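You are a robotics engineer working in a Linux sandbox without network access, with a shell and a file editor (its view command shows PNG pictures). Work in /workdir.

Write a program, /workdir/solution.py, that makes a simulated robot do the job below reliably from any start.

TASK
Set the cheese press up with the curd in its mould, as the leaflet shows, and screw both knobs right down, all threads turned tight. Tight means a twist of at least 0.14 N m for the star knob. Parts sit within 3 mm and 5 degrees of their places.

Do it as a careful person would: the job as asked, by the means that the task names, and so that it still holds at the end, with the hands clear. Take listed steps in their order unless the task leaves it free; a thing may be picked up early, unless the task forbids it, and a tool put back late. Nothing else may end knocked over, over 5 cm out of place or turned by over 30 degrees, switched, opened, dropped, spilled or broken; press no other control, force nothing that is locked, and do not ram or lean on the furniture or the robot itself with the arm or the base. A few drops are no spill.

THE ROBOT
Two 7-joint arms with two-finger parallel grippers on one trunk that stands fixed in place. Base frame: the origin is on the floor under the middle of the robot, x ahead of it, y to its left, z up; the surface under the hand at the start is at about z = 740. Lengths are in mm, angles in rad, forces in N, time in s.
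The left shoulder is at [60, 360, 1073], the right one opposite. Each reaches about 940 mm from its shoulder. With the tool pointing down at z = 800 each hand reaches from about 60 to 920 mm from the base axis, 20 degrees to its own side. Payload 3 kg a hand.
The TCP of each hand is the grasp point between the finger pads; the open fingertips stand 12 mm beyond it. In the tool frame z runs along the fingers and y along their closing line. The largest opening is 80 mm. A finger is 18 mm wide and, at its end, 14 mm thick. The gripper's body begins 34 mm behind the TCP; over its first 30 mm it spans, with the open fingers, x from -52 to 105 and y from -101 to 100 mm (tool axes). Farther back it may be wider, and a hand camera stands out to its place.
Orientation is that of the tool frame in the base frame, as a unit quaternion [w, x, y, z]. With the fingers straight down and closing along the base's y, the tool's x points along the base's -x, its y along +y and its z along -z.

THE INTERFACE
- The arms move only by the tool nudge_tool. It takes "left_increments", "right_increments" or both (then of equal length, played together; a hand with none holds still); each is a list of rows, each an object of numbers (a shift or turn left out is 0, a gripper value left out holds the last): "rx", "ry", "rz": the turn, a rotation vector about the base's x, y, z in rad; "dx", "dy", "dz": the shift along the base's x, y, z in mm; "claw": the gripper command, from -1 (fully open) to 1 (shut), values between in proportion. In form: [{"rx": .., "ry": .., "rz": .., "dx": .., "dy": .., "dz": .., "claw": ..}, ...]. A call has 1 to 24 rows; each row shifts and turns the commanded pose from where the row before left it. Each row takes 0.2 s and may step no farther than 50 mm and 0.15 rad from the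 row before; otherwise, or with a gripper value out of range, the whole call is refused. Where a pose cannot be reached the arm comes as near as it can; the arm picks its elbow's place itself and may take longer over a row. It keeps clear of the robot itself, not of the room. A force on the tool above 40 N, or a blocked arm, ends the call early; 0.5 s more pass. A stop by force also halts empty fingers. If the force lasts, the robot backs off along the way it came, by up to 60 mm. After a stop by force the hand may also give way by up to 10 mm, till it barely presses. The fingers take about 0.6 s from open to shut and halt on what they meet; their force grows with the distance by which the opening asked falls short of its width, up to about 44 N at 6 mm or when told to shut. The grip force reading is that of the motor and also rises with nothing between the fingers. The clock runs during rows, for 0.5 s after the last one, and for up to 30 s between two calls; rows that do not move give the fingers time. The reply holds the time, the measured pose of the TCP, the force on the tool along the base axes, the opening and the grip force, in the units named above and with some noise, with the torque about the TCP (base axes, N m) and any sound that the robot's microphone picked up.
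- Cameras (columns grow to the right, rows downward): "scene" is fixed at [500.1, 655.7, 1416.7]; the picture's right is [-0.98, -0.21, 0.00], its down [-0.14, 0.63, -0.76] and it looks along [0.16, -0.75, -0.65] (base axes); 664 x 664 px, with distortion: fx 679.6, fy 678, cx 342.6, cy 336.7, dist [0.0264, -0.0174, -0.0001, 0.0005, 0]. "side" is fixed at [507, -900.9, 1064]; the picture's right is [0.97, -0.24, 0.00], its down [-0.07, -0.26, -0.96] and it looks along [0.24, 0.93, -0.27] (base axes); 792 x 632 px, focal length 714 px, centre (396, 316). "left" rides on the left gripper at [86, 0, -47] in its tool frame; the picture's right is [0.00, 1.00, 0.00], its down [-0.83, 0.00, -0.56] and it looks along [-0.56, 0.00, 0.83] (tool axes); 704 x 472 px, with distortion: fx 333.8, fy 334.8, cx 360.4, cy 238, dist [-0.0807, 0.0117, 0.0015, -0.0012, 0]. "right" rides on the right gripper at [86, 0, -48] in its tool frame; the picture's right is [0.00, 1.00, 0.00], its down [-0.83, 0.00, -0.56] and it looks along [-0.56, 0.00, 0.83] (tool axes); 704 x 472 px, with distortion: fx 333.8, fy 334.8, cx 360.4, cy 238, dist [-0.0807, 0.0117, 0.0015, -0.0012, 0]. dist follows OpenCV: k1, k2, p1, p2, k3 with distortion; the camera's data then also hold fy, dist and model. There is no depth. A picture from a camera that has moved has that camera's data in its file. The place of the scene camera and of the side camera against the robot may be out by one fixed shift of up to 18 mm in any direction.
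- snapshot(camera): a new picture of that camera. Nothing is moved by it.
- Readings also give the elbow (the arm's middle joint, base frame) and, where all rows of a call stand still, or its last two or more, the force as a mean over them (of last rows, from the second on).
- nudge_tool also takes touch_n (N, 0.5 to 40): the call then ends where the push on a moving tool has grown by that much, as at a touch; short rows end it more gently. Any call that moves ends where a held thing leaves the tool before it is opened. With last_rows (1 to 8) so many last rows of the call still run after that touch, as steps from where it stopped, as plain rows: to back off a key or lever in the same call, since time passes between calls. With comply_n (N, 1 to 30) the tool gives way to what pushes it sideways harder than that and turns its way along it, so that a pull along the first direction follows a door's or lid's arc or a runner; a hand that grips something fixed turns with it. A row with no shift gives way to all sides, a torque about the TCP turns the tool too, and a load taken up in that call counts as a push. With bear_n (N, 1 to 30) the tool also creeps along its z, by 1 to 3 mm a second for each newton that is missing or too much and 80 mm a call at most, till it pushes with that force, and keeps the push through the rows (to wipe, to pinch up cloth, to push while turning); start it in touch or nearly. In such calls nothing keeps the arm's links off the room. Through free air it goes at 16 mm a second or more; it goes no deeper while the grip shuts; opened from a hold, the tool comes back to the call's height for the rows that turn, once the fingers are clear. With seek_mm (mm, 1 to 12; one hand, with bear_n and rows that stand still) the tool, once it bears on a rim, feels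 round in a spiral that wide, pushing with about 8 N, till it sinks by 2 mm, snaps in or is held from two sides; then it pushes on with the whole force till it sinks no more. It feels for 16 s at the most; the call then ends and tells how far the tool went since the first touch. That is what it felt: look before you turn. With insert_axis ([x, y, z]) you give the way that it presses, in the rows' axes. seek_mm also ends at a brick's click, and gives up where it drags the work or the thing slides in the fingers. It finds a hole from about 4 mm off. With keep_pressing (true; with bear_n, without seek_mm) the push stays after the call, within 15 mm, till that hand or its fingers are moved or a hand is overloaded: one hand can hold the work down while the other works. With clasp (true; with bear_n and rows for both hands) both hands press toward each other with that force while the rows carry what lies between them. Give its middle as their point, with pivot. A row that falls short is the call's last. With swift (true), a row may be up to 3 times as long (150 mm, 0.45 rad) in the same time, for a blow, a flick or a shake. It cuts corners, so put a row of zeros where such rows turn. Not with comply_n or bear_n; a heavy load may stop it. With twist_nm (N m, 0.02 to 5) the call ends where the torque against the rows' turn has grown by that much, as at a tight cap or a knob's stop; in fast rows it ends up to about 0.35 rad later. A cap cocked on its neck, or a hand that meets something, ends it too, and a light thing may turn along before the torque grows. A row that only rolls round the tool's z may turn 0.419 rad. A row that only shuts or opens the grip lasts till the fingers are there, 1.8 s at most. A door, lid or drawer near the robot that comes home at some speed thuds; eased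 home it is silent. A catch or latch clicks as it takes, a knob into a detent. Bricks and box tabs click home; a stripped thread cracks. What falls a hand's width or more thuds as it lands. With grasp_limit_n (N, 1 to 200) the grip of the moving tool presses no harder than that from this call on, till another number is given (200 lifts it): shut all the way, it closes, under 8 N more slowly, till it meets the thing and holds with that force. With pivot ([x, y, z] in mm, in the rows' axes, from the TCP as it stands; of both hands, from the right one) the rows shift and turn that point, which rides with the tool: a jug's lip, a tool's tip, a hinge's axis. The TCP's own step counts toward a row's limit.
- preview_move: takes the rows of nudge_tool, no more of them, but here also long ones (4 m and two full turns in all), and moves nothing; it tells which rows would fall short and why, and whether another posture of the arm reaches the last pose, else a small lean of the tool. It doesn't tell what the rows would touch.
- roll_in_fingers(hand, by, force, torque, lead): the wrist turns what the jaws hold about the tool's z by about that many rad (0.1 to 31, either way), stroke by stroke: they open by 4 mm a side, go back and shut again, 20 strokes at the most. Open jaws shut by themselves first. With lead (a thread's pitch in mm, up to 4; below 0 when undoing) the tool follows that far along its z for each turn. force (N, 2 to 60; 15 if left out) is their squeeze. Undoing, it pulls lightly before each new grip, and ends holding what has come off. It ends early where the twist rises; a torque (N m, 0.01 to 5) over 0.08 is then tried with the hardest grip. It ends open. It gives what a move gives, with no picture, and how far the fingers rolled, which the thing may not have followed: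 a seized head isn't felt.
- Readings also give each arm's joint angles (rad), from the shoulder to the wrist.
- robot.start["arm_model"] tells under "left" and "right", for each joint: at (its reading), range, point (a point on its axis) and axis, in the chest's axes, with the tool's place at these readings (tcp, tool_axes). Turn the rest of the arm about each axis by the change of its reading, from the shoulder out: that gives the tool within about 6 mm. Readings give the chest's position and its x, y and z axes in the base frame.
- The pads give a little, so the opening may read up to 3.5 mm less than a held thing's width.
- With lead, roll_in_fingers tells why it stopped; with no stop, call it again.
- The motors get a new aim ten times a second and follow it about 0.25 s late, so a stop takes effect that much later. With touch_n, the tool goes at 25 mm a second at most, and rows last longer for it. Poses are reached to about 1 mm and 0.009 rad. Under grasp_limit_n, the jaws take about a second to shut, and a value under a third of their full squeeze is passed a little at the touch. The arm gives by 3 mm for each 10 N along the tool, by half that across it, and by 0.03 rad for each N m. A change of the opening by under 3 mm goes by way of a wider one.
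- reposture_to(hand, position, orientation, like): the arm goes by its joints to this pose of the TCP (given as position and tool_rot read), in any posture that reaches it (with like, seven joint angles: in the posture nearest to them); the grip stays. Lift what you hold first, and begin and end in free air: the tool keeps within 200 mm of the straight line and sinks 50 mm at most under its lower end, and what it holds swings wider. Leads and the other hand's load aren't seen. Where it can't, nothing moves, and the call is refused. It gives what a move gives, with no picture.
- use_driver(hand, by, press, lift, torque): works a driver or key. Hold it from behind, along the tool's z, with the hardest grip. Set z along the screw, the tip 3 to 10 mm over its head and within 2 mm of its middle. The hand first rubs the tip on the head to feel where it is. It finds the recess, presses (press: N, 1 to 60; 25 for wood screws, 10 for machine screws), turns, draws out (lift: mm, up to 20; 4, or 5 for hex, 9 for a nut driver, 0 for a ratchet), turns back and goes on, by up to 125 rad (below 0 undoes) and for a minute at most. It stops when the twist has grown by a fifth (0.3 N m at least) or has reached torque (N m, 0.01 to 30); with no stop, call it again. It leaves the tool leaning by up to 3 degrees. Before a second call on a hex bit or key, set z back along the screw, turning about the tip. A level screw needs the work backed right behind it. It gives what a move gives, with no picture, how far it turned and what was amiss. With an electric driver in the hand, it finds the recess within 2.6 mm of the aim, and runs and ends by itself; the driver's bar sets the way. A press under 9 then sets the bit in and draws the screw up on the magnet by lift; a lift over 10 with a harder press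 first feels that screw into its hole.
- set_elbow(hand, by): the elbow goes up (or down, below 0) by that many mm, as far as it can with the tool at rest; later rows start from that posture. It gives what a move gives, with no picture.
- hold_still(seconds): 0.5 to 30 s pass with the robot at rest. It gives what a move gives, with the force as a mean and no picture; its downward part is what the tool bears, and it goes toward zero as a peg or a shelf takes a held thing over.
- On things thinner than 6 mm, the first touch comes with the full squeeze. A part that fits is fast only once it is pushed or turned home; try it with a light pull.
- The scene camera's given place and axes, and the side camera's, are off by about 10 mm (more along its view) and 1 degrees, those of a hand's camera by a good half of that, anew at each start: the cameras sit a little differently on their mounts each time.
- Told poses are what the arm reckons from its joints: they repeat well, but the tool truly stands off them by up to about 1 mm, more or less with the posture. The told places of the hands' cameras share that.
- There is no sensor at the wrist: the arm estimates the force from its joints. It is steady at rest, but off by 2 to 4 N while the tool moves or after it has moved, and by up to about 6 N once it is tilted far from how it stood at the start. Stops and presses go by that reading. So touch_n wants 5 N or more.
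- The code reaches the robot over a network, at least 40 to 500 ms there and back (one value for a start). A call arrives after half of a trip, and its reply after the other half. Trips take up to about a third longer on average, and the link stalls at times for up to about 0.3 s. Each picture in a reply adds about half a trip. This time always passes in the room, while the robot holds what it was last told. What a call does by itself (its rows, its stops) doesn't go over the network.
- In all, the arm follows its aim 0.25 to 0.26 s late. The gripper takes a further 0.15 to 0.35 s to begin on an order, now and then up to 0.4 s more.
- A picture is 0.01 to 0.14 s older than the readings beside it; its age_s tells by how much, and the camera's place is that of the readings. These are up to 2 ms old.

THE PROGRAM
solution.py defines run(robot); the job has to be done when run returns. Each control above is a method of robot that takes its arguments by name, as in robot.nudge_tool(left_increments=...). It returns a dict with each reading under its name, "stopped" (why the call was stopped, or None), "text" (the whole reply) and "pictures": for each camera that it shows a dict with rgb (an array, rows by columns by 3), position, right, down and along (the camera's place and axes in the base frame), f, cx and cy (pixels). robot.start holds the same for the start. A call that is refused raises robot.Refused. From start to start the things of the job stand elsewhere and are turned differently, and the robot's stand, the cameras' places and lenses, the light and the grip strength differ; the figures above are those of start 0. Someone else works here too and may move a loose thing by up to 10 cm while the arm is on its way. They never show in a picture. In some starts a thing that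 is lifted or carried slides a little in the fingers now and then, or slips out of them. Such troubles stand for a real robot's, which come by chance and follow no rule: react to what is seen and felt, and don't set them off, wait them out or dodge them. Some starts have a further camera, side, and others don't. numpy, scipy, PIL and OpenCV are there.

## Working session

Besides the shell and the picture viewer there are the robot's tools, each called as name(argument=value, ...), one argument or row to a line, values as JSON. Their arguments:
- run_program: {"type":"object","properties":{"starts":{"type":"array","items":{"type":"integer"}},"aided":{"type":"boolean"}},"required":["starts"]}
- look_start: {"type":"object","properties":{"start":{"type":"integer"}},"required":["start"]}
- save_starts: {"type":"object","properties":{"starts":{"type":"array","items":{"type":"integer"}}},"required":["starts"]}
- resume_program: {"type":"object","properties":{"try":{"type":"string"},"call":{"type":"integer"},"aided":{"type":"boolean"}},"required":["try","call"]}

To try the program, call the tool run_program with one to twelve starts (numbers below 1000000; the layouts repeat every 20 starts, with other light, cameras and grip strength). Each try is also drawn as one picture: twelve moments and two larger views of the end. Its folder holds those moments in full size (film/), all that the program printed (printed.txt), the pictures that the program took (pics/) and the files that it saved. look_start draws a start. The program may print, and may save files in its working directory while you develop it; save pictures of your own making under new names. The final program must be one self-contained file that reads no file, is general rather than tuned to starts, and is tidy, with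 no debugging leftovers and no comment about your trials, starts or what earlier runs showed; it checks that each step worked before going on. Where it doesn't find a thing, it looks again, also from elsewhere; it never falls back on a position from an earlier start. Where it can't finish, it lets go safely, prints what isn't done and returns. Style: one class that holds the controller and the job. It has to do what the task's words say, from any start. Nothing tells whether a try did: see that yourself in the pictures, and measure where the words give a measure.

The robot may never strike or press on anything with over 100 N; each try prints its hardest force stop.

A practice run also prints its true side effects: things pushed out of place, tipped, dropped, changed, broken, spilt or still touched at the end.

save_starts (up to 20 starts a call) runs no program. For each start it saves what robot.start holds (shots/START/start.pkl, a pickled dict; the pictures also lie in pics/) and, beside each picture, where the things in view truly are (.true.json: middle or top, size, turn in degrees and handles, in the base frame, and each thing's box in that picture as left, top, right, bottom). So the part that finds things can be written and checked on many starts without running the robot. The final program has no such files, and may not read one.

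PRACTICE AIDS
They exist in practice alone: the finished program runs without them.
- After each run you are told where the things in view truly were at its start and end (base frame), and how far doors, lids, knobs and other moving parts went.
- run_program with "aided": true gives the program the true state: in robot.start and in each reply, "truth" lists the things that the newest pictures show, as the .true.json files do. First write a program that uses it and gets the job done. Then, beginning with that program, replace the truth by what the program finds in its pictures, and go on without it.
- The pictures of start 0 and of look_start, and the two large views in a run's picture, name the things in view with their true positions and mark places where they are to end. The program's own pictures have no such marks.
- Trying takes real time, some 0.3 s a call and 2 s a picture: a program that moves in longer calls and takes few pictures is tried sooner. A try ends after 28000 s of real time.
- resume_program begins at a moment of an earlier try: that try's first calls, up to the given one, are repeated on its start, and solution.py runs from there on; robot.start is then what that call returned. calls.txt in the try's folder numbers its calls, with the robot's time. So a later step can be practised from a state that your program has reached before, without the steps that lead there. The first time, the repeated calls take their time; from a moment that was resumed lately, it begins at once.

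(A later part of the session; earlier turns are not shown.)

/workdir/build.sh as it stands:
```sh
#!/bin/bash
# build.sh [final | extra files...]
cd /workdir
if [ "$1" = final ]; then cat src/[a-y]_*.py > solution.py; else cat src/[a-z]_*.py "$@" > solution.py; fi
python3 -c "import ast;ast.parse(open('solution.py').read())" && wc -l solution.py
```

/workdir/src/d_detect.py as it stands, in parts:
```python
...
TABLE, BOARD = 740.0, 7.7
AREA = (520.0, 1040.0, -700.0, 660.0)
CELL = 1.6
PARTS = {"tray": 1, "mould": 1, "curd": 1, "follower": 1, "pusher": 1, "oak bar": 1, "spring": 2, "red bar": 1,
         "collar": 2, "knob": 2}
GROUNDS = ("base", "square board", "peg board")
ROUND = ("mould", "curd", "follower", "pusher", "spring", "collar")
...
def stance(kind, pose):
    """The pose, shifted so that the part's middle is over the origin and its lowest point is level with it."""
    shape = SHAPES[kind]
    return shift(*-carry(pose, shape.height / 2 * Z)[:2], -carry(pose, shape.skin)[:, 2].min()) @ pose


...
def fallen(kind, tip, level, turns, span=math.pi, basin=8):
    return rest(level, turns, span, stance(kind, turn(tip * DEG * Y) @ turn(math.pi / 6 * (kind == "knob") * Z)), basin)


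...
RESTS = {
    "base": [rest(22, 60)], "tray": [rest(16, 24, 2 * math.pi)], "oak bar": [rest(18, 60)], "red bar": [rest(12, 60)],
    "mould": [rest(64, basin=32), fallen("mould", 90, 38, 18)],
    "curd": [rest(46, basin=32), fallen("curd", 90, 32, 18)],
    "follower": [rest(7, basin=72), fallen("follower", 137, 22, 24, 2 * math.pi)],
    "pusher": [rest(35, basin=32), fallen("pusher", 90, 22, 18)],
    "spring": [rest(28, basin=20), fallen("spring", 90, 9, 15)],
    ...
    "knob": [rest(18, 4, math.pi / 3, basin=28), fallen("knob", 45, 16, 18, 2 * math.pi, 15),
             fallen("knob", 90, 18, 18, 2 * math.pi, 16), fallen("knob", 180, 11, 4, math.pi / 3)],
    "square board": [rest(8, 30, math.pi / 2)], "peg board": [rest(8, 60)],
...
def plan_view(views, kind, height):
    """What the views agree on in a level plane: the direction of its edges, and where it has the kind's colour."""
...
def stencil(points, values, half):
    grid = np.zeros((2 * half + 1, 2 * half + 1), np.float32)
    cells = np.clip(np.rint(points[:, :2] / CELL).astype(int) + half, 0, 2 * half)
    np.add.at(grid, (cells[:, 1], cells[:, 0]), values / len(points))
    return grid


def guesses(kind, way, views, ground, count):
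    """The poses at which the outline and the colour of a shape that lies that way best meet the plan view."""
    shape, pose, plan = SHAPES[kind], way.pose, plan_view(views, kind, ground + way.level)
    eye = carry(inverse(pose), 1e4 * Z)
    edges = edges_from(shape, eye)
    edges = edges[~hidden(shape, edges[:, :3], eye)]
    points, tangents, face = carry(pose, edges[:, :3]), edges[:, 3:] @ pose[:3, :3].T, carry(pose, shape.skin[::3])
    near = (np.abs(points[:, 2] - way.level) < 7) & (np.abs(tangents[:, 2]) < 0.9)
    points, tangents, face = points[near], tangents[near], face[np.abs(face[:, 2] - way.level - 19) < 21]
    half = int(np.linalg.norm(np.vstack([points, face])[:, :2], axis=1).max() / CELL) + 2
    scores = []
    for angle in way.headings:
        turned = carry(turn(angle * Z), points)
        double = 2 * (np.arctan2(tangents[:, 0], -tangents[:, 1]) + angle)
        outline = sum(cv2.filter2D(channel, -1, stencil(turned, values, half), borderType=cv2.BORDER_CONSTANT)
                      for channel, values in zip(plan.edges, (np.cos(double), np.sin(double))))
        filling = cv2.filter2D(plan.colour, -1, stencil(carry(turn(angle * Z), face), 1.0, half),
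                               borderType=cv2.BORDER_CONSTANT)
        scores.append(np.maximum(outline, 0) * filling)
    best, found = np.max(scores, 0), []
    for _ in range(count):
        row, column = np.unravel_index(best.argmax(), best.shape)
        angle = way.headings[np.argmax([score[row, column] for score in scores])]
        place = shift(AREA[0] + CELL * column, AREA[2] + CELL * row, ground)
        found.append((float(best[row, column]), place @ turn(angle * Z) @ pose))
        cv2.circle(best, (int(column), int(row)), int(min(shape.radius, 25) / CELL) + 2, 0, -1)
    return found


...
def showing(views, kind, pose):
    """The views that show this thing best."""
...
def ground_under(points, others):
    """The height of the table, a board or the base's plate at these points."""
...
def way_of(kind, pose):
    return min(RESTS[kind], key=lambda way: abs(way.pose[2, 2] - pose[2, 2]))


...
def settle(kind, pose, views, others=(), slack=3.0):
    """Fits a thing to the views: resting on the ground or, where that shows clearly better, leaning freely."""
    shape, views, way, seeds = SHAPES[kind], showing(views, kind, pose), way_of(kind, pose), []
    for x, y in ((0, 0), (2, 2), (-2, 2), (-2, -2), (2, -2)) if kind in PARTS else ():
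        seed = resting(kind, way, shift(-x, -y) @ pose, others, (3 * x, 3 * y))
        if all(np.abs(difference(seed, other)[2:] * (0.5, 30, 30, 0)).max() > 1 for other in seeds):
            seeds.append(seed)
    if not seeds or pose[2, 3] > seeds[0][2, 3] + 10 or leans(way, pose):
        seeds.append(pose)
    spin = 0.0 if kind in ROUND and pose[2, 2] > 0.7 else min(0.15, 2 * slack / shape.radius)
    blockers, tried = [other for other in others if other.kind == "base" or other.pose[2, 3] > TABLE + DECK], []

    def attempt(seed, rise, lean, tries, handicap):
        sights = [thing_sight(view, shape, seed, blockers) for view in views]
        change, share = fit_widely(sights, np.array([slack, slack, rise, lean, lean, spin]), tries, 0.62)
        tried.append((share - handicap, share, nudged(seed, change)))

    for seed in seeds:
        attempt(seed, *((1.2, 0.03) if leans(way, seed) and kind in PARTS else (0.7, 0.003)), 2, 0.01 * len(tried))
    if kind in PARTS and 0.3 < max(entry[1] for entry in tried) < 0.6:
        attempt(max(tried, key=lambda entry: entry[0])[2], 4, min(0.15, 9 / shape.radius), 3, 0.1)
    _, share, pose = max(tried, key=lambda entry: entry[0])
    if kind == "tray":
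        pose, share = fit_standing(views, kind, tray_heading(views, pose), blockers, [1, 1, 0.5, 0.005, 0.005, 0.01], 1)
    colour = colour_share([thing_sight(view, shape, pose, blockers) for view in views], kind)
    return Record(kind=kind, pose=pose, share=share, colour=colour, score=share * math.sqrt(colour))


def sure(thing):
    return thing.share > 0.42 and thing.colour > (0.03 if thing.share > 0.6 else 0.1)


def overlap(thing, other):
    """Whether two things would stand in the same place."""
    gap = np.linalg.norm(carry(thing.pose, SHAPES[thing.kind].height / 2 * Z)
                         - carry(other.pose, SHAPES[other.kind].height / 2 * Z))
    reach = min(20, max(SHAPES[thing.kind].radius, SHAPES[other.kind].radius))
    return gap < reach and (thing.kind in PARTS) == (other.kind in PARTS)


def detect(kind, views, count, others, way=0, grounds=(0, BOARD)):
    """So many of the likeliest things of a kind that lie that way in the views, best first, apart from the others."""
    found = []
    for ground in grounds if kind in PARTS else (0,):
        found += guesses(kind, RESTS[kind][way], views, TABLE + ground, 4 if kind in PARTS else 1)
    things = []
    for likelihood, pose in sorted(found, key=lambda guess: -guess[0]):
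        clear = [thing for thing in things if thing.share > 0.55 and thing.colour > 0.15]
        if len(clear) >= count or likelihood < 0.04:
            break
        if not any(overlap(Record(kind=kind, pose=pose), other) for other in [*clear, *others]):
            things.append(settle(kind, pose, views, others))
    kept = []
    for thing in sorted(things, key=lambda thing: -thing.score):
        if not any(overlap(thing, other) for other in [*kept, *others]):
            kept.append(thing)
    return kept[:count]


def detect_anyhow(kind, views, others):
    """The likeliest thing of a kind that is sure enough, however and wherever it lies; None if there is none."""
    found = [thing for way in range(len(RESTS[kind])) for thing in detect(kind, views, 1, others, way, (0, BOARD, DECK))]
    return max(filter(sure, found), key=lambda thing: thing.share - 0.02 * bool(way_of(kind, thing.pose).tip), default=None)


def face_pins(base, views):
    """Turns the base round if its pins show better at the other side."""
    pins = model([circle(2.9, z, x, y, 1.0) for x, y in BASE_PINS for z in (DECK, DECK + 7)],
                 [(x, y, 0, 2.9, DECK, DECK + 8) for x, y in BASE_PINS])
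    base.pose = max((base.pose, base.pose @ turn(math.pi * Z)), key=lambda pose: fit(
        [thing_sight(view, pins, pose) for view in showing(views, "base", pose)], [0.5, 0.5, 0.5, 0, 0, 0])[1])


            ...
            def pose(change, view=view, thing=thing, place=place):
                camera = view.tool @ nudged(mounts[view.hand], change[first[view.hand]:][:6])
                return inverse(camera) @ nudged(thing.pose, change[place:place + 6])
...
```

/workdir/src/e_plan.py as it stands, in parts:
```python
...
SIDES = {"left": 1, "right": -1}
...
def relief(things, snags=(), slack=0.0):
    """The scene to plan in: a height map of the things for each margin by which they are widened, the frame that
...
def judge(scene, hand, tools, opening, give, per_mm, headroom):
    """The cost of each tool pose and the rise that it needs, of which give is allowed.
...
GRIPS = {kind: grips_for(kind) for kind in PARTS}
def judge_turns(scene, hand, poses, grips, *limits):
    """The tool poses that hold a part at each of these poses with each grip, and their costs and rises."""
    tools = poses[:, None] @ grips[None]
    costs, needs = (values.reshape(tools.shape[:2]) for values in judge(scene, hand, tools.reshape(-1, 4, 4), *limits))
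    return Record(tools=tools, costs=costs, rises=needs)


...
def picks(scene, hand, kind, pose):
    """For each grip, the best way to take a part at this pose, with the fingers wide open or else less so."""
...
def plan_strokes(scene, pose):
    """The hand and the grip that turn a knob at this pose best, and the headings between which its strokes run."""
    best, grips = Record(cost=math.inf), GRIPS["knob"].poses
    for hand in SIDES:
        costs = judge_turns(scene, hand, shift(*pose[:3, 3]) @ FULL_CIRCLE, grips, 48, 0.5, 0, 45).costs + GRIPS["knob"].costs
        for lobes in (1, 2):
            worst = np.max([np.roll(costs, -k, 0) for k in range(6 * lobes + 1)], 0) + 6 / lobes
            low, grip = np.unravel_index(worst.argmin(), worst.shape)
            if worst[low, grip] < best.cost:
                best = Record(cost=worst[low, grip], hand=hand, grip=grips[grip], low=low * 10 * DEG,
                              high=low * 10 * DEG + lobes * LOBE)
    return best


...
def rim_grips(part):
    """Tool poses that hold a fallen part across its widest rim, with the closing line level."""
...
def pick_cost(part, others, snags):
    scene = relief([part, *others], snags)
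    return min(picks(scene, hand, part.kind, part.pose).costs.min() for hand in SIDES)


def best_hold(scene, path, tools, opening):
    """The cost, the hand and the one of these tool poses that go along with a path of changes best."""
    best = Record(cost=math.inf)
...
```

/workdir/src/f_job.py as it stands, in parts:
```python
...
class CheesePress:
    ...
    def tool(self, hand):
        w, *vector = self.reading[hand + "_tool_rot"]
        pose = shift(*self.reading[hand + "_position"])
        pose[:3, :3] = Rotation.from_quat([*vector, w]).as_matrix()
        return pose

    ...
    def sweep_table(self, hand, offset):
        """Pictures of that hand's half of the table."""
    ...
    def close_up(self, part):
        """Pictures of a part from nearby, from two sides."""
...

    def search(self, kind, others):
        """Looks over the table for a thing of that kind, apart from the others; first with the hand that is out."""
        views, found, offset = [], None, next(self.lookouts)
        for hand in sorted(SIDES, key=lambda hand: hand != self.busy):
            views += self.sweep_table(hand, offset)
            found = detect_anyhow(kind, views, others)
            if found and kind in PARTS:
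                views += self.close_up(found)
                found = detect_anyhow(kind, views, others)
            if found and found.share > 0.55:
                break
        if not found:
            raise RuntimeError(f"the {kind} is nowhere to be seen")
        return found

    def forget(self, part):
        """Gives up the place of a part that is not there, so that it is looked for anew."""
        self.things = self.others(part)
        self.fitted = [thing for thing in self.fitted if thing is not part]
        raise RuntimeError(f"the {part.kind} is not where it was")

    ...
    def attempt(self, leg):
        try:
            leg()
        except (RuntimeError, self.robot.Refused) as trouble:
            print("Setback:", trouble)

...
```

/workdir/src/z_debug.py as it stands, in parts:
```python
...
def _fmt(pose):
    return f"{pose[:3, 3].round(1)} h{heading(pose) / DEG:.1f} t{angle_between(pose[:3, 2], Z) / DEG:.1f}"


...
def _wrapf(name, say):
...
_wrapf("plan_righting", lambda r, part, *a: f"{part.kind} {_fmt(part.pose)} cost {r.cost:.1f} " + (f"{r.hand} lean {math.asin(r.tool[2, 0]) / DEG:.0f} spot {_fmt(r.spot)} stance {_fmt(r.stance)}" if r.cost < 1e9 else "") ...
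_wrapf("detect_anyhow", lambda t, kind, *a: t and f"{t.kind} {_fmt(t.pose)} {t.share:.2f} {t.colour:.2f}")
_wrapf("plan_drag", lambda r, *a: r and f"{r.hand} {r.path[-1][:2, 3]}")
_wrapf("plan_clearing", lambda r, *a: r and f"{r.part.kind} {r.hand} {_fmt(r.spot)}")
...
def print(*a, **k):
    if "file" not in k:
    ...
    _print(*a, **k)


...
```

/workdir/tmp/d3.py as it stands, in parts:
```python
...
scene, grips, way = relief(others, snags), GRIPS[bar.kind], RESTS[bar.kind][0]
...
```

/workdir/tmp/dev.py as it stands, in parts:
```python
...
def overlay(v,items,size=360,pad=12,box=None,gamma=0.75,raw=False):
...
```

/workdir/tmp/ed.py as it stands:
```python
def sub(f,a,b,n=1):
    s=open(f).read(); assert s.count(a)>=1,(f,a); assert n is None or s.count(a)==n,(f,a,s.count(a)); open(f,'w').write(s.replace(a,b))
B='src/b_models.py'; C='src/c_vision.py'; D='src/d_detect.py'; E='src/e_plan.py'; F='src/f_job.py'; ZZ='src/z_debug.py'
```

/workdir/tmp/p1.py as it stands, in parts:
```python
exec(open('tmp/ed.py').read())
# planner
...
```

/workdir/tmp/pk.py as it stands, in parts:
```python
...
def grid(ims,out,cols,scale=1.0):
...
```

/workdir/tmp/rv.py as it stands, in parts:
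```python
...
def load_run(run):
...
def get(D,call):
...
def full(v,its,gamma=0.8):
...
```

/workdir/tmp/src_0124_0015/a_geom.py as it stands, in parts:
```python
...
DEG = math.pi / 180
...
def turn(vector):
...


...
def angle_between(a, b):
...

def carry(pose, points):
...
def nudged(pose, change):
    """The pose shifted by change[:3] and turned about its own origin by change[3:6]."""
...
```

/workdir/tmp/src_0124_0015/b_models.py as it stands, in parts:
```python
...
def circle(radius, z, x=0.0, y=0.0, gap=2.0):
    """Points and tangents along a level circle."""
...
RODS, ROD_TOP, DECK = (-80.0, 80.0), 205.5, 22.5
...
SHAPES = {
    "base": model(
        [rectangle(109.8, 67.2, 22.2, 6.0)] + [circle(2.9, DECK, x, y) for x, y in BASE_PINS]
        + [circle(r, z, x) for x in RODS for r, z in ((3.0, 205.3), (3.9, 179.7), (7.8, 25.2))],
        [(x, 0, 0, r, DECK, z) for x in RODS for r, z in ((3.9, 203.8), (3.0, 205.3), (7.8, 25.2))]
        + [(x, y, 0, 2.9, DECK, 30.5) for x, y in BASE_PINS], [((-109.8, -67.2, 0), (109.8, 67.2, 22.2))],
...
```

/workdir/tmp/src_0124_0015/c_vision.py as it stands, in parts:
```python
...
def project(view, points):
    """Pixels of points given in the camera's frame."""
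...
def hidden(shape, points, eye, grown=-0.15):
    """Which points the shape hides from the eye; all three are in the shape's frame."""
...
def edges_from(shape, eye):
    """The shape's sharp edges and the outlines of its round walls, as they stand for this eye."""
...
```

```bash
cd /workdir && cat > tmp/crop.py <<'EOF'
from rv import *
def near(run,c,lo,hi,n=2):
    D=load_run(run); L=[l for l in D['looks'] if 'view' in l and lo<=l['call']<=hi]; out=[]
    for l in L:
        p=carry(inverse(l['view']['camera']),c)
        if p[2]>30 and abs(p[0]/p[2])<0.95 and abs(p[1]/p[2])<0.62: out.append((np.linalg.norm(p),l['call']))
    return [get(D,k) for _,k in sorted(out)[:n]]
def crop(v,c,mm=40,size=300):
    p=carry(inverse(v.camera),c); u=project(v,p); return overlay(v,[],size,box=(*u,2*mm*334/p[2]),raw=True)
if __name__=='__main__':
    ims=[]
    for run,c,lo,hi in [('017_start60',(731,-530,758),208,400),('017_start61',(649,-557,758),251,306),('017_start62',(564,-258,758),119,170),('017_start62',(791,-558,758),240,292),('017_start69',(662,198,766),162,337)]:
        for v,S in near(run,np.array(c,float),lo,hi): ims.append(crop(v,np.array(c,float)))
    grid(ims,'tmp/m1.png',5,1.0)
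EOF
python3 tmp/crop.py
```

```text
(no output)
```

View /workdir/tmp/m1.png

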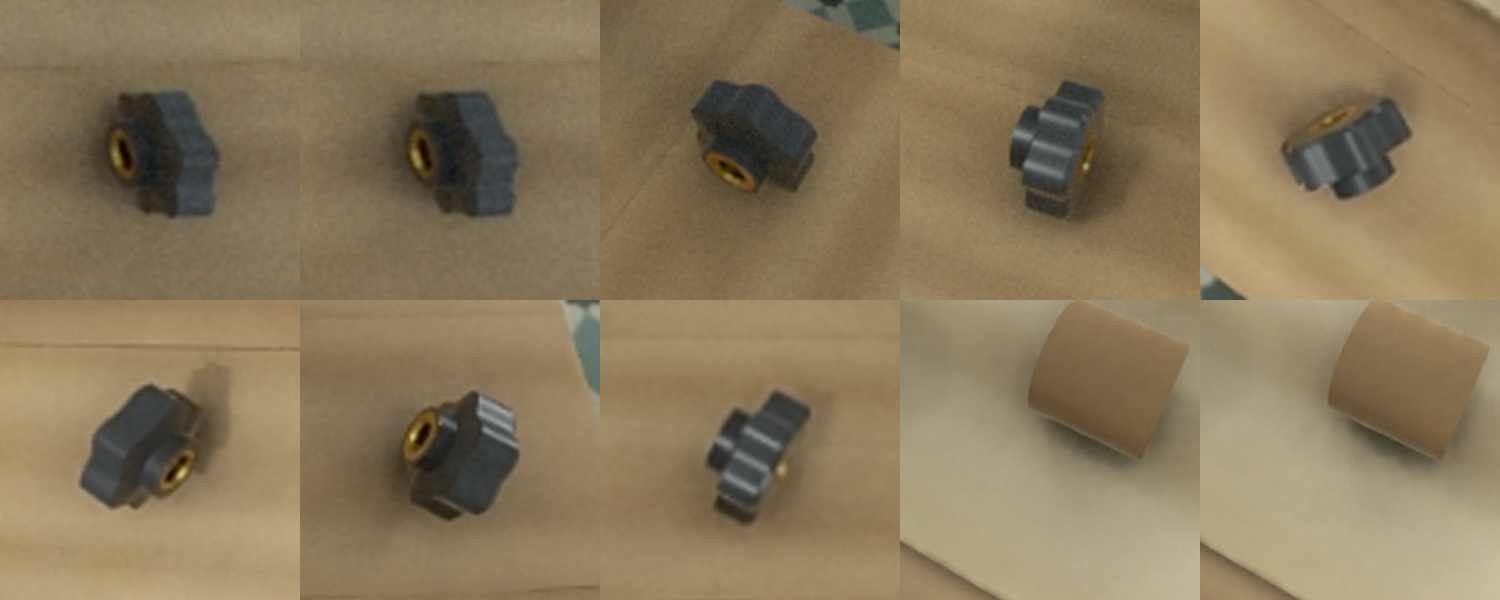

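```bash
cd /workdir && python3 - <<'EOF'
exec(open('tmp/ed.py').read())
sub(D,'''    spin = 0.0 if kind in ROUND and pose[2, 2] > 0.7''','''    if kind == "knob" and 0 < way.tip < 3:  # On its rim it rolls like a wheel.
        seeds = [seed @ turn(angle * DEG * Z) for seed in seeds[::max(1, len(seeds) - 1)] for angle in (0, 30, 15, 45)]
    spin = 0.0 if kind in ROUND and pose[2, 2] > 0.7''')
sub(D,'''stance(kind, turn(tip * DEG * Y) @ turn(math.pi / 6 * (kind == "knob") * Z)), basin)''','''stance(kind, turn(tip * DEG * Y)), basin)''')
sub(D,"2, 0.01 * len(tried))","2, 0.01 * min(len(tried), 3))")
EOF
cat > tmp/det4.py <<'EOF'
from rv import *
import time
CASES=[('017_start60','knob',(731,-530,758),208,251),('017_start60','knob',(702,-554,758),466,521),('017_start61','knob',(649,-557,758),251,306),('017_start62','knob',(564,-258,758),119,170),('017_start62','knob',(791,-558,758),240,292),('017_start69','pusher',(675,185,766),162,208),('015_start69','pusher',(713,235,770),-16,-8)]
def case(i):
    run,k,c,lo,hi=CASES[i]; D=load_run(run); calls=[l['call'] for l in D['looks'] if 'view' in l]
    calls=calls[lo:hi] if lo<0 else [q for q in calls if lo<=q<=hi]
    V=[get(D,q) for q in calls]; return k,np.array(c,float),[v for v,_ in V],[t for t in V[0][1].things if t.kind not in PARTS or lo>0]
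def mid(k,p): return carry(p,SHAPES[k].height/2*Z)
if __name__=='__main__':
  for i in map(int,sys.argv[1:]):
    k,c,V,O=case(i); way=[w for w in RESTS[k] if abs(w.tip-math.pi/2)<0.1][0]
    for g in (0,BOARD):
        G=guesses(k,way,V,TABLE+g,4); print(i,k,g,[(round(s,2),round(np.linalg.norm(mid(k,p)-c))) for s,p in G],end=' ')
        s,p=min(G,key=lambda e:np.linalg.norm(mid(k,e[1])-c))
        if np.linalg.norm(mid(k,p)-c)<40:
            t=settle(k,p,V,O); print('->',(mid(k,t.pose)-c).round(),f'{t.share:.2f} {t.colour:.2f} n{len(showing(V,k,p))}',end='')
        print(flush=True)
EOF
export OMP_NUM_THREADS=1; python3 tmp/det4.py 0 1 2 5 > tmp/o1.txt 2>&1 & python3 tmp/det4.py 3 4 6 > tmp/o2.txt 2>&1; wait; cat tmp/o1.txt tmp/o2.txt
```

```text
0 knob 0 [(0.39, 443), (0.38, 541), (0.36, 382), (0.31, 422)] 
0 knob 7.7 [(0.37, 431), (0.34, 380), (0.34, 533), (0.31, 501)] 
1 knob 0 [(0.4, 474), (0.37, 575), (0.34, 421), (0.3, 455)] 
1 knob 7.7 [(0.35, 468), (0.33, 417), (0.31, 567), (0.3, 606)] 
2 knob 0 [(0.38, 485), (0.36, 533), (0.31, 569), (0.31, 668)] 
2 knob 7.7 [(0.32, 568), (0.32, 664), (0.3, 533), (0.3, 647)] 
5 pusher 0 [(0.36, 496), (0.33, 777), (0.32, 426), (0.3, 397)] 
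5 pusher 7.7 [(0.36, 421), (0.35, 493), (0.33, 774), (0.33, 423)] 
3 knob 0 [(0.38, 463), (0.38, 406), (0.34, 383), (0.3, 409)] 
3 knob 7.7 [(0.35, 399), (0.33, 403), (0.32, 455), (0.31, 376)] 
4 knob 0 [(0.35, 594), (0.33, 606), (0.31, 630), (0.3, 490)] 
4 knob 7.7 [(0.34, 590), (0.32, 624), (0.29, 488), (0.28, 596)] 
6 pusher 0 [(0.35, 831), (0.34, 534), (0.31, 469), (0.3, 442)] 
6 pusher 7.7 [(0.37, 391), (0.35, 457), (0.35, 828), (0.33, 435)] 
```

```bash
cd /workdir && cat > tmp/det5.py <<'EOF'
from det4 import *
CASES+=[('015_start60','spring',(653,-389,756),-12,-8),('015_start61','spring',(658,-367,756),-12,-8),('015_start69','curd',(736,397,767),-16,-12),('017_start62','mould',(798,206,780),310,324),('015_start61','spring',(902,-217,748),-12,-8)]
def guess2(kind,way,plan,level,band,ringw,bal):
    shape,pose=SHAPES[kind],way.pose
    eye=carry(inverse(pose),1e4*Z); edges=edges_from(shape,eye); edges=edges[~hidden(shape,edges[:,:3],eye)]
    points,tangents,face=carry(pose,edges[:,:3]),edges[:,3:]@pose[:3,:3].T,carry(pose,shape.skin[::3])
    near=(np.abs(points[:,2]-level)<band)&(np.abs(tangents[:,2])<0.9)
    points,tangents=points[near],tangents[near]
    R=np.linalg.norm(face[:,:2],axis=1).max(); half=int((R+10)/CELL)+2
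    F=lambda im,p,v: cv2.filter2D(im,-1,stencil(p,v,half),borderType=cv2.BORDER_CONSTANT)
    ring=F(plan.colour,circle(R+8,0)[:,:3],1.0); sc=[]
    for angle in way.headings:
        turned=carry(turn(angle*Z),points); double=2*(np.arctan2(tangents[:,0],-tangents[:,1])+angle)
        d0=2*np.arctan2(tangents[:,0],-tangents[:,1]); m=np.c_[np.cos(d0),np.sin(d0)].mean(0); ma=math.atan2(m[1],m[0])+2*angle; ml=np.linalg.norm(m)
        outline=sum(F(ch,turned,v) for ch,v in zip(plan.edges,(np.cos(double),np.sin(double))))
        if bal: outline=outline-sum(F(ch,carry(turn(angle*Z),face),v*ml*bal) for ch,v in zip(plan.edges,(math.cos(ma),math.sin(ma))))
        sc.append(np.maximum(outline,0)*np.maximum(F(plan.colour,carry(turn(angle*Z),face),1.0)-ringw*ring,0))
    best=np.max(sc,0); out=[]
    for _ in range(25):
        r,c=np.unravel_index(best.argmax(),best.shape); out.append((AREA[0]+CELL*c,AREA[2]+CELL*r)); cv2.circle(best,(int(c),int(r)),int(min(shape.radius,25)/CELL)+2,0,-1)
    return np.array(out)
for i in map(int,sys.argv[1:]):
    k,c,V,O=case(i); way=[w for w in RESTS[k] if abs(w.tip-math.pi/2)<0.1][0]; r=SHAPES[k].radius; g=c[2]-r; o=[]
    for level,band in ((way.level,7),(1.45*r,0.6*r+1),(1.7*r,7)):
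        plan=plan_view(V,k,g+level)
        for ringw,bal in ((0,0),(0.7,0),(0,1),(0.7,1)):
            d=np.linalg.norm(guess2(k,way,plan,level,band,ringw,bal)-c[:2],axis=1); j=np.flatnonzero(d<(22 if i==5 else 12))
            o.append(f'{j[0]:2d}/{d[j[0]]:.0f}' if len(j) else ' -  ')
        o.append('|')
    print(i,k[:4],' '.join(o),flush=True)
EOF
export OMP_NUM_THREADS=1; python3 tmp/det5.py 0 1 2 5 7 8 > tmp/o1.txt 2>&1 & python3 tmp/det5.py 3 4 6 9 10 11 > tmp/o2.txt 2>&1; wait; cat tmp/o1.txt tmp/o2.txt
```

```text
0 knob  -   18/9  -   14/9 |  -    6/7  -    4/7 |  -    8/4  -    4/5 |
1 knob  -   16/2  -    7/12 |  -   12/4  -   13/4 |  -    5/3 21/1  5/1 |
2 knob  -    9/3  -    9/6 |  -    -    -   10/7 | 24/3  8/3 12/3  1/3 |
5 push 20/17  3/14 11/14  2/14 |  5/14  1/14  5/14  0/14 |  -    2/13  4/13  0/13 |
7 spri  0/1  0/1  0/1  0/1 |  0/1  0/1  0/1  0/1 |  0/1  0/1  0/1  0/1 |
8 spri  0/1  0/1  0/1  0/1 |  0/1  0/1  0/1  0/1 |  1/1  1/1  1/1  1/1 |
3 knob  -    8/4  -    7/4 | 18/1  4/1  4/1  2/1 | 15/1  4/1  4/3  1/3 |
4 knob 17/7  5/7 19/7  5/7 | 17/4  5/4  8/4  1/4 | 12/4  3/4  4/6  1/6 |
6 push  1/2  0/2  0/1  0/1 |  1/1  0/1  1/1  0/1 |  -    2/1  2/3  0/3 |
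9 curd  0/1  0/1  0/1  0/1 |  0/3  0/3  0/3  0/3 |  0/3  0/3  0/3  0/3 |
10 moul  3/3  0/3  0/1  0/1 |  0/4  0/4  0/5  0/4 |  0/8  0/8  0/8  0/8 |
11 spri  0/0  0/0  0/0  0/0 |  0/1  0/1  0/1  0/1 |  1/1  1/1  1/1  1/1 |
```

```bash
cd /workdir && python3 - <<'EOF'
exec(open('tmp/ed.py').read())
s=open(D).read()
a=s.index('    half = int(np.linalg.norm(np.vstack([points, face])'); b=s.index('    best, found = np.max(scores, 0), []')
s=s[:a]+'''    reach, scores = np.linalg.norm(np.vstack([points, face])[:, :2], axis=1).max(), []
    half, plain = int(reach / CELL) + 7, kind in PARTS and way.tip > 0  # A plain outline must also stand out.

    def meeting(image, weights):
        return cv2.filter2D(image, -1, weights, borderType=cv2.BORDER_CONSTANT)

    for angle in way.headings:
        border, inside = carry(turn(angle * Z), points), stencil(carry(turn(angle * Z), face), 1.0, half)
        double = 2 * (np.arctan2(tangents[:, 0], -tangents[:, 1]) + angle)
        outline = sum(meeting(channel, stencil(border, values, half) - plain * values.mean() * inside)
                      for channel, values in zip(plan.edges, (np.cos(double), np.sin(double))))
        filling = meeting(plan.colour, inside - 0.7 * plain * stencil(circle(reach + 8, 0), 1.0, half))
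        scores.append(np.maximum(outline, 0) * np.maximum(filling, 0))
'''+s[b:]
open(D,'w').write(s)
sub(D,'fallen("knob", 90, 18, 18,','fallen("knob", 90, 28, 18,')
sub(D,'fallen("pusher", 90, 22, 18)','fallen("pusher", 90, 25, 18)')
sub(D,'''    gap = np.linalg.norm(carry(thing.pose, SHAPES[thing.kind].height / 2 * Z)
                         - carry(other.pose, SHAPES[other.kind].height / 2 * Z))
    reach = min(20, max(SHAPES[thing.kind].radius, SHAPES[other.kind].radius))
    return gap < reach and (thing.kind in PARTS) == (other.kind in PARTS)
''','''    middle = carry(inverse(other.pose) @ thing.pose, SHAPES[thing.kind].height / 2 * Z)
    if other.kind == "leaflet":
        return abs(middle[1]) < SHAPES["leaflet"].radius and middle[2] < 14
    reach = np.clip(max(SHAPES[thing.kind].radius, SHAPES[other.kind].radius), 14, 20)
    return np.linalg.norm(middle - SHAPES[other.kind].height / 2 * Z) < reach and (thing.kind in PARTS) == (other.kind in PARTS)
''')
sub(D,"TABLE + ground, 4 if kind in PARTS else 1)","TABLE + ground, 8 if kind in PARTS else 1)")
sub(D,"if len(clear) >= count or likelihood < 0.04:","if len(clear) >= count or len(things) >= 8 or likelihood < (0.02 if way else 0.04):")
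sub(D,'''        attempt(max(tried, key=lambda entry: entry[0])[2], 4, min(0.15, 9 / shape.radius), 3, 0.1)
''','''        attempt(max(tried, key=lambda entry: entry[0])[2], 4, min(0.15, 9 / shape.radius), 3, 0.1)
        skin = carry(tried[-1][2], shape.skin)
        if (ground_under(skin, others) - skin[:, 2]).max() > 3 and way.tip:
            tried.pop()
''')
EOF
cat > tmp/det6.py <<'EOF'
from det4 import *
CASES+=[('015_start60','spring',(653,-389,756),-12,-8),('015_start61','spring',(658,-367,756),-12,-8),('015_start69','curd',(736,397,767),-16,-12),('017_start62','mould',(798,206,780),310,324),('015_start61','spring',(902,-217,748),-12,-8),('015_start60','knob',(744,-396,757),-12,-8),('015_start77','knob',(655,-359,757),-12,-8)]
for i in map(int,sys.argv[1:]):
    k,c,V,O=case(i); t0=time.time(); o=[]
    for w in range(len(RESTS[k])):
        f=detect(k,V,1,O,w,(0,BOARD,DECK))
        o.append('-' if not f else f"{np.linalg.norm(mid(k,f[0].pose)-c):.0f}mm t{angle_between(f[0].pose[:3,2],Z)/DEG:.0f} {f[0].share:.2f}/{f[0].colour:.2f}"+('*' if sure(f[0]) else ''))
    print(i,k,' | '.join(o),'%.0fs'%(time.time()-t0),flush=True)
EOF
export OMP_NUM_THREADS=1; timeout 570 python3 tmp/det6.py 0 1 2 5 7 8 12 > tmp/o1.txt 2>&1 & timeout 570 python3 tmp/det6.py 3 4 6 9 10 11 13 > tmp/o2.txt 2>&1; wait; cat tmp/o1.txt tmp/o2.txt
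```

```text
0 knob 118mm t0 0.30/0.37 | 430mm t45 0.30/0.42 | 412mm t109 0.48/0.35* | 522mm t180 0.31/0.37 34s
1 knob 558mm t0 0.35/0.44 | 430mm t47 0.46/0.36* | 7mm t87 0.41/0.30 | 30mm t180 0.38/0.25 35s
2 knob 652mm t43 0.23/0.47 | 7mm t45 0.38/0.30 | 1mm t90 0.66/0.23* | 9mm t180 0.38/0.20 24s
5 pusher 500mm t0 0.29/0.44 | 415mm t99 0.52/0.44* 6s
7 spring 187mm t0 0.73/0.47* | 2mm t90 0.58/0.36* 2s
8 spring 284mm t42 0.59/0.28* | 1mm t90 0.60/0.31* 2s
12 knob 6mm t0 0.57/0.36* | 5mm t38 0.43/0.37* | 467mm t90 0.51/0.62* | 2mm t180 0.68/0.44* 16s
3 knob 5mm t41 0.41/0.23 | 442mm t42 0.34/0.43 | 1mm t90 0.77/0.26* | 9mm t180 0.36/0.21 30s
4 knob 132mm t0 0.28/0.35 | 590mm t44 0.32/0.44 | 376mm t90 0.78/0.26* | 375mm t180 0.38/0.18 24s
6 pusher 759mm t0 0.29/0.52 | 0mm t90 0.78/0.33* 4s
9 curd 4mm t15 0.28/0.52 | 0mm t90 0.67/0.52* 4s
10 mould 12mm t0 0.22/0.56 | 1mm t90 0.75/0.71* 3s
11 spring 10mm t42 0.59/0.28* | 286mm t90 0.60/0.31* 2s
13 knob 39mm t0 0.75/0.46* | 279mm t54 0.42/0.60 | 470mm t86 0.44/0.58* | 39mm t180 0.60/0.55* 17s
```

```bash
cd /workdir && python3 - <<'EOF'
exec(open('tmp/ed.py').read())
s=open(F).read()
a=s.index('    def search(self, kind, others):'); b=s.index('    def forget(self, part):')
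s=s[:a]+'''    def search(self, kind, others):
        """Looks over the table for a thing of that kind, apart from the others; first with the hand that is out.
        A part must also show from nearby."""
        views, found, offset = [], [], next(self.lookouts)
        for hand, least, most in zip(sorted(SIDES, key=lambda hand: hand != self.busy), (0.52, 0.33), (1, 4)):
            views += self.sweep_table(hand, offset)
            for guess in [thing for thing in detect_anyhow(kind, views, others) if thing.share > least][:most]:
                found += filter(sure, detect_anyhow(kind, self.close_up(guess), others)[:1] if kind in PARTS else [guess])
                if found and found[-1].share > 0.55:
                    return found[-1]
        if not found:
            raise RuntimeError(f"the {kind} is nowhere to be seen")
        return max(found, key=lambda thing: thing.share)

'''+s[b:]
open(F,'w').write(s)
s=open(D).read()
a=s.index('def detect_anyhow'); b=s.index('def face_pins')
s=s[:a]+'''def detect_anyhow(kind, views, others):
    """The likeliest things of a kind, best first, whichever way they lie."""
    found = [thing for way in range(len(RESTS[kind])) for thing in detect(kind, views, 1, others, way, (0, BOARD, DECK))]
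    return distinct(sorted(found, key=lambda thing: 0.02 * bool(way_of(kind, thing.pose).tip) - thing.share - sure(thing)), [])


'''+s[b:]
open(D,'w').write(s)
sub(D,'''    kept = []
    for thing in sorted(things, key=lambda thing: -thing.score):
        if not any(overlap(thing, other) for other in [*kept, *others]):
            kept.append(thing)
    return kept[:count]
''','''    return distinct(sorted(things, key=lambda thing: -thing.score), others)[:count]
''')
sub(D,'''def detect(kind, views,''','''def distinct(things, others):
    """The things that stand neither where an earlier one does, nor where one of the others does."""
    kept = []
    for thing in things:
        if not any(overlap(thing, other) for other in [*kept, *others]):
            kept.append(thing)
    return kept


def detect(kind, views,''')
sub(ZZ,'''lambda t, kind, *a: t and f"{t.kind} {_fmt(t.pose)} {t.share:.2f} {t.colour:.2f}")''','''lambda r, kind, views, *a: f"{kind} n{len(views)} " + "; ".join(f"{_fmt(t.pose)} {t.share:.2f} {t.colour:.2f}" for t in r))''')
# fallen parts in pick_cost / plan_tow
sub(E,'''    scene = relief([part, *others], snags)
    return min(picks(scene, hand, part.kind, part.pose).costs.min() for hand in SIDES)
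''','''    scene = relief([part, *others], snags)
    if way_of(part.kind, part.pose).tip:
        steep = [tool for tool in rim_grips(part) if tool[2, 2] > -0.93]
        return min(judge(scene, hand, np.array(steep), 2 * SHAPES[part.kind].radius + 14, 2, 1.0, 60)[0].min() for hand in SIDES)
    return min(picks(scene, hand, part.kind, part.pose).costs.min() for hand in SIDES)
''')
sub(E,'''    for hand in SIDES:
        found = judge_turns(scene, hand, part.pose @ GRIPS[kind].turns, GRIPS[kind].poses, opening, 4, 0.5, 60)
        some = np.argsort(found.costs.ravel())[:min(24, np.isfinite(found.costs).sum())]
        takes[hand] = found.tools.reshape(-1, 4, 4)[some]
''','''    tools = (part.pose @ GRIPS[kind].turns[:, None] @ GRIPS[kind].poses).reshape(-1, 4, 4)
    tools = rim_grips(part) if way_of(kind, part.pose).tip else tools
    for hand in SIDES:
        costs = judge(scene, hand, tools, opening, 4, 0.5, 60)[0]
        takes[hand] = tools[np.argsort(costs)[:min(24, np.isfinite(costs).sum())]]
''')
EOF
cat > tmp/det7.py <<'EOF'
from rv import *
import time
for run in sys.argv[1:]:
  D=load_run(run); log=open(D['dir']+'/log.txt').read().split('\n')
  calls=[l['call'] for l in D['looks'] if 'view' in l]
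  for l in log:
    if 'FOUND' in l and 'NOTF' not in l:
        c=int(l[1:l.index(']')]); k=l.split()[2]
        near=[q for q in calls if q<=c][-2:]; V=[get(D,q) for q in near]
        if V[0][0].tool[2,3]>1000: continue
        t0=time.time(); r=detect_anyhow(k,[v for v,_ in V],V[0][1].things)
        print(l[:58].replace('  ',' '),'=>','; '.join(f"{t.pose[:3,3].round()} t{angle_between(t.pose[:3,2],Z)/DEG:.0f} {t.share:.2f}/{t.colour:.2f}" for t in r[:2]),'%.0fs'%(time.time()-t0),flush=True)
EOF
export OMP_NUM_THREADS=1; timeout 570 python3 tmp/det7.py 017_start60 017_start69 > tmp/o1.txt 2>&1 & timeout 570 python3 tmp/det7.py 017_start61 017_start62 > tmp/o2.txt 2>&1; wait; cat tmp/o1.txt tmp/o2.txt | cut -c1-200
```

```text
[86] FOUND spring [712.6 197.9 755. ] h90.2 t90.0 [([836.0 => [713. 198. 754.] t90 0.53/0.38 5s
[135] FOUND spring [705.9 186.2 755. ] h-109.4 t90.1 [([83 => [713. 210. 753.] t41 0.47/0.38 4s
[186] FOUND spring [711.8 186. 747.7] h0.0 t0.1 [([836.0, => [712. 186. 748.] t0 0.73/0.47 3s
[396] FOUND knob [ 941.2 -212.8 746.4] h41.0 t45.4 [([731 => [ 623. -141.  779.] t92 0.35/0.74; [675. -30. 768.] t44 0.32/0.59 13s
[443] FOUND pusher [751.  81.2 740.1] h-0.0 t0.0 [([751.0 => [751.  81. 740.] t0 0.62/0.27; [692.  91. 757.] t90 0.21/0.49 3s
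[521] FOUND knob [936.4 -28.8 776. ] h-76.6 t115.4 [([726. => [ 668. -130.  779.] t114 0.52/0.40; [678. -41. 770.] t45 0.34/0.62 14s
[576] FOUND spring [ 709.6 -591.7 748.3] h-19.3 t89.7 [([ => [ 710. -592.  748.] t90 0.64/0.35 5s
[635] FOUND spring [ 576.2 -542.1 739.8] h-0.0 t0.0 [([57 => [716. 186. 756.] t90 0.27/0.23 3s
[82] FOUND spring [ 749.3 -565.  747.1] h-106.0 t90.2 [([ => [ 749. -565.  748.] t90 0.56/0.33 4s
[132] FOUND spring [ 748.6 -565.  740.4] h-0.0 t0.1 [([88 => [ 878. -214.  771.] t90 0.34/0.12 5s
[384] FOUND knob [ 663.3 -492.7 740.1] h32.8 t0.1 [([663. => [ 663. -493.  740.] t0 0.73/0.33; [ 558. -342.  748.] t42 0.48/0.61 10s
[431] FOUND mould [753.9 174.1 780.4] h-105.2 t90.1 [([762 => [754. 174. 780.] t90 0.70/0.69; [867.  63. 739.] t0 0.23/0.18 3s
[481] FOUND mould [751.3 181.3 748.2] h0.0 t0.2 [([751.0,  => [751. 181. 748.] t0 0.68/0.60 3s
[82] FOUND spring [ 751.1 -547.3 747.6] h86.6 t90.0 [([64 => [ 751. -547.  748.] t90 0.58/0.29 4s
[133] FOUND spring [ 749.8 -543.7 741.5] h-0.0 t0.0 [([64 => [ 750. -544.  742.] t0 0.82/0.48 3s
[180] FOUND knob [671.6 178.2 748.1] h-9.4 t0.0 [([672.0,  => [671. 178. 748.] t0 0.71/0.42; [804. 322. 755.] t45 0.38/0.55 10s
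[229] FOUND pusher [ 640.1 -138.5 740.6] h0.0 t0.2 [([639 => [ 640. -139.  741.] t0 0.63/0.20; [ 878. -213.  762.] t82 0.53/0.38 3s
[306] FOUND knob [ 961.6 -162.  757.8] h11.0 t90.2 [([672 => [ 650. -548.  759.] t90 0.70/0.23; [ 561. -641.  747.] t44 0.52/0.35 12s
[388] FOUND spring [641.9 -26.6 748. ] h58.6 t89.9 [([649. => [642. -27. 749.] t90 0.58/0.25 3s
[88] FOUND spring [ 567.8 -131.6 747.9] h-125.0 t90.0 [([ => [ 567. -132.  748.] t90 0.65/0.26 2s
[170] FOUND knob [ 938.3 -144.1 757.3] h-55.3 t125.6 [([5 => [913.  13. 771.] t46 0.42/0.62; [ 903. -102.  782.] t92 0.40/0.63 14s
[220] FOUND pusher [718. -85.6 740.2] h0.0 t0.1 [([718.0, => [718. -86. 740.] t0 0.78/0.20; [ 953. -265.  763.] t102 0.71/0.53 2s
[292] FOUND knob [915.7 21.7 756.6] h58.4 t52.2 [([564.0, => [895. 328. 758.] t69 0.48/0.31; [807. 216. 755.] t45 0.32/0.54 13s
[336] FOUND mould [792.1 173.7 780.6] h-101.1 t90.2 [([798 => [792. 174. 781.] t90 0.75/0.81; [883.   8. 761.] t0 0.27/0.48 3s
[384] FOUND mould [790.2 182.7 748.7] h0.0 t0.2 [([790.0,  => [790. 183. 749.] t0 0.72/0.74; [916.   8. 772.] t90 0.26/0.38 3s
[431] FOUND spring [ 578.7 -124.2 740.1] h0.0 t0.2 [([642 => [ 631. -533.  747.] t90 0.71/0.29 2s
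```

```bash
cd /workdir && python3 - <<'EOF'
exec(open('tmp/ed.py').read())
sub(D,'''    if kind in PARTS and 0.3 < max(entry[1] for entry in tried) < 0.6:
        attempt(max(tried, key=lambda entry: entry[0])[2], 4, min(0.15, 9 / shape.radius), 3, 0.1)
        skin = carry(tried[-1][2], shape.skin)
        if (ground_under(skin, others) - skin[:, 2]).max() > 3 and way.tip:
            tried.pop()
    _, share, pose = max(tried, key=lambda entry: entry[0])
''','''    if kind in PARTS and not way.tip and 0.3 < max(entry[1] for entry in tried) < 0.6:
        attempt(max(tried, key=lambda entry: entry[0])[2], 4, min(0.15, 9 / shape.radius), 3, 0.1)
    _, share, pose = max(tried, key=lambda entry: entry[0])
''')
sub(D,'''        tried.append((share - handicap, share, nudged(seed, change)))
''','''        share *= abs(angle_between(nudged(seed, change)[:3, 2], Z) - way.tip) < max(way.basin + 0.1, 0.4)
        tried.append((share - handicap, share, nudged(seed, change)))
''')
sub(D,'''def face_pins(base, views):''','''def confirm(guess, views, others):
    """The thing that views from nearby show best at about the place of a guess."""
    found = [settle(guess.kind, guess.pose, views, others), *detect_anyhow(guess.kind, views, others)]
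    return max((thing for thing in found if np.linalg.norm((thing.pose - guess.pose)[:2, 3]) < 60), key=lambda thing: thing.share)


def face_pins(base, views):''')
sub(F,"found += filter(sure, detect_anyhow(kind, self.close_up(guess), others)[:1] if kind in PARTS else [guess])","found += filter(sure, [confirm(guess, self.close_up(guess), others) if kind in PARTS else guess])")
sub(ZZ,'''_wrapf("plan_drag",''','''_wrapf("confirm", lambda t, *a: f"{t.kind} {_fmt(t.pose)} {t.share:.2f} {t.colour:.2f}")
_wrapf("plan_drag",''')
EOF
grep -n "^\[13[0-5]\]\|^\[12[0-9]\]" runs/017_start69/log.txt | grep -v settle | cut -c1-150 | head; grep -n "^\[6[23][0-9]\]" runs/017_start60/log.txt | grep -v settle | cut -c1-150 | head
cat > tmp/crop2.py <<'EOF'
from crop import *
ims=[]
for run,calls in (('017_start69',132),('017_start60',635)):
    D=load_run(run); C=[l['call'] for l in D['looks'] if 'view' in l and l['call']<=calls][-2:]
    for q in C: v,S=get(D,q); ims.append(full(v,[]))
grid(ims,'tmp/m1.png',2,0.7)
EOF
python3 tmp/crop2.py
```

```text
74:[124]     sure spring [ 864.6 -187.6  764.3] h0.0 t0.2 0.52 0.20 True
75:[124]     sure spring [ 873.6 -183.7  745.3] h-164.1 t90.0 0.55 0.26 True
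76:[124]     detect_anyhow spring [ 873.6 -183.7  745.3] h-164.1 t90.0 0.55 0.26
89:[132]     sure spring [ 748.6 -565.   740.4] h-0.0 t0.1 0.70 0.35 True
90:[132]     sure spring [ 747.2 -558.5  746.9] h-78.6 t90.0 0.48 0.30 True
91:[132]     detect_anyhow spring [ 748.6 -565.   740.4] h-0.0 t0.1 0.70 0.35
92:[132] FOUND spring [ 748.6 -565.   740.4] h-0.0 t0.1 [([882.0, -181.0, 755.0], 0), ([749.0, -565.0, 755.0], 0), ([750.0, -315.0, 750.0], 0)]
93:[132] UPRIGHT spring
1096:[623]     sure spring [709.6 183.1 750.1] h-140.5 t101.2 0.68 0.46 True
1097:[623]     detect_anyhow spring [709.6 183.1 750.1] h-140.5 t101.2 0.68 0.46
1098:[633]   reposture left [ 0.58  0.67 -0.36  1.71  0.32  0.81  0.51] -> [ 0.27  0.64 -0.    1.72 -0.    0.79  0.71] want [ 0.27  0.64  0.    1.71 -
1111:[635]     sure spring [ 576.2 -542.1  739.8] h-0.0 t0.0 0.83 0.43 True
1112:[635]     sure spring [ 566.  -537.8  770.3] h5.2 t90.0 0.59 0.23 True
1113:[635]     detect_anyhow spring [ 576.2 -542.1  739.8] h-0.0 t0.0 0.83 0.43
1114:[635] FOUND spring [ 576.2 -542.1  739.8] h-0.0 t0.0 [([577.0, -541.0, 755.0], 0), ([712.0, 186.0, 763.0], 0)]
1115:[635] UPRIGHT spring
1116:[635] end t 1618.8 cpu 628.721071069
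```

View /workdir/tmp/m1.png

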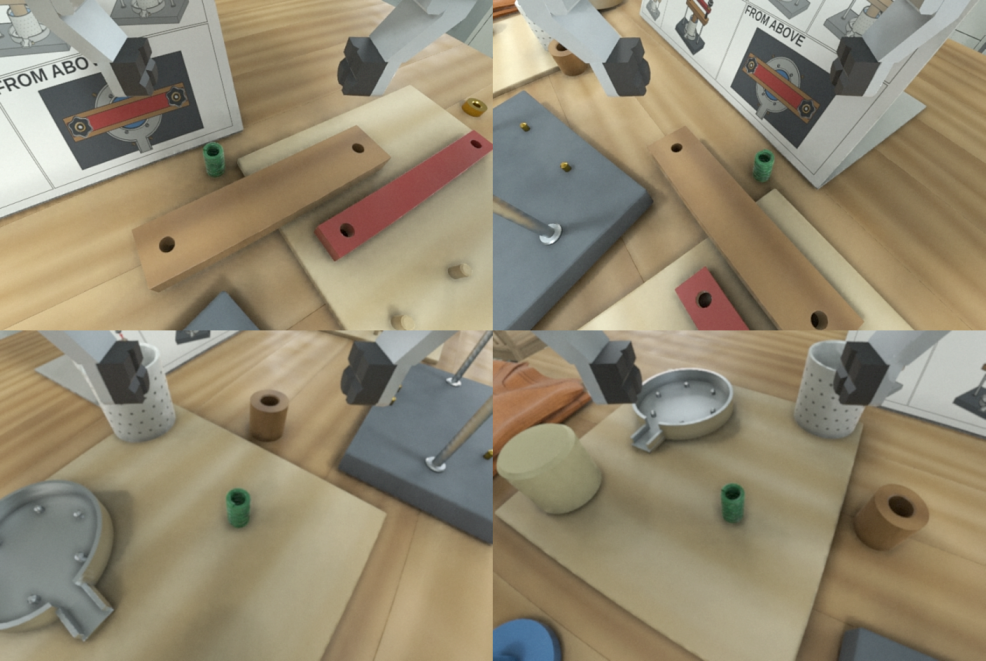

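```bash
cd /workdir && python3 - <<'EOF'
exec(open('tmp/ed.py').read())
sub(D,"for thing in detect(kind, views, 1, others, way, (0, BOARD, DECK))]","for thing in detect(kind, views, 2, others, way, (0, BOARD, DECK))]")
sub(F,"(0.52, 0.33), (1, 4))","(0.52, 0.33), (2, 4))")
EOF
cat > tmp/surv.py <<'EOF'
from rv import *
import time
# replays the survey of earlier runs with the present detection code and compares with the logged result
for run in sys.argv[1:]:
    D=load_run(run); calls=[l['call'] for l in D['looks'] if 'view' in l][:8]
    S=[Record(**l['state']) for l in D['looks'] if l['state']['base'] is not None][0]
    V=[get(D,c)[0] for c in calls]; t0=time.time()
    for v in V: v.camera=v.tool@S.mounts[v.hand]; v.table=S.table_colours[v.hand]
    things=[]
    for kind in (*GROUNDS,"leaflet",*PARTS): things+=detect(kind,V,PARTS.get(kind,1),things)
    bad=[]
    for t in S.things:
        d=min([(np.linalg.norm((o.pose-t.pose)[:3,3]),o.share) for o in things if o.kind==t.kind] or [(999,0)])
        if d[0]>(3 if t.kind!='leaflet' else 25) or d[1]<0.5 and t.kind in PARTS: bad.append(f'{t.kind} {d[0]:.0f}mm {d[1]:.2f} (was {t.share:.2f})')
    print(run,len(things),len(S.things),bad,'%.0fs'%(time.time()-t0),flush=True)
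EOF
export OMP_NUM_THREADS=1; timeout 570 python3 tmp/surv.py 014_start{61,62,64,66,68,71} > tmp/o1.txt 2>&1 & timeout 570 python3 tmp/surv.py 014_start{72,74,76,77,78,79} > tmp/o2.txt 2>&1; wait; cat tmp/o1.txt tmp/o2.txt | cut -c1-200; ./build.sh
```

```text
014_start61 17 17 [] 25s
014_start62 17 17 [] 25s
014_start64 17 17 [] 25s
014_start66 17 17 ['curd 1mm 0.49 (was 0.44)'] 27s
014_start68 17 17 [] 25s
014_start71 17 17 [] 26s
014_start72 17 17 [] 24s
014_start74 17 17 [] 26s
014_start76 17 17 [] 25s
014_start77 17 16 [] 24s
014_start78 17 17 [] 24s
014_start79 17 17 [] 26s
2163 solution.py
```

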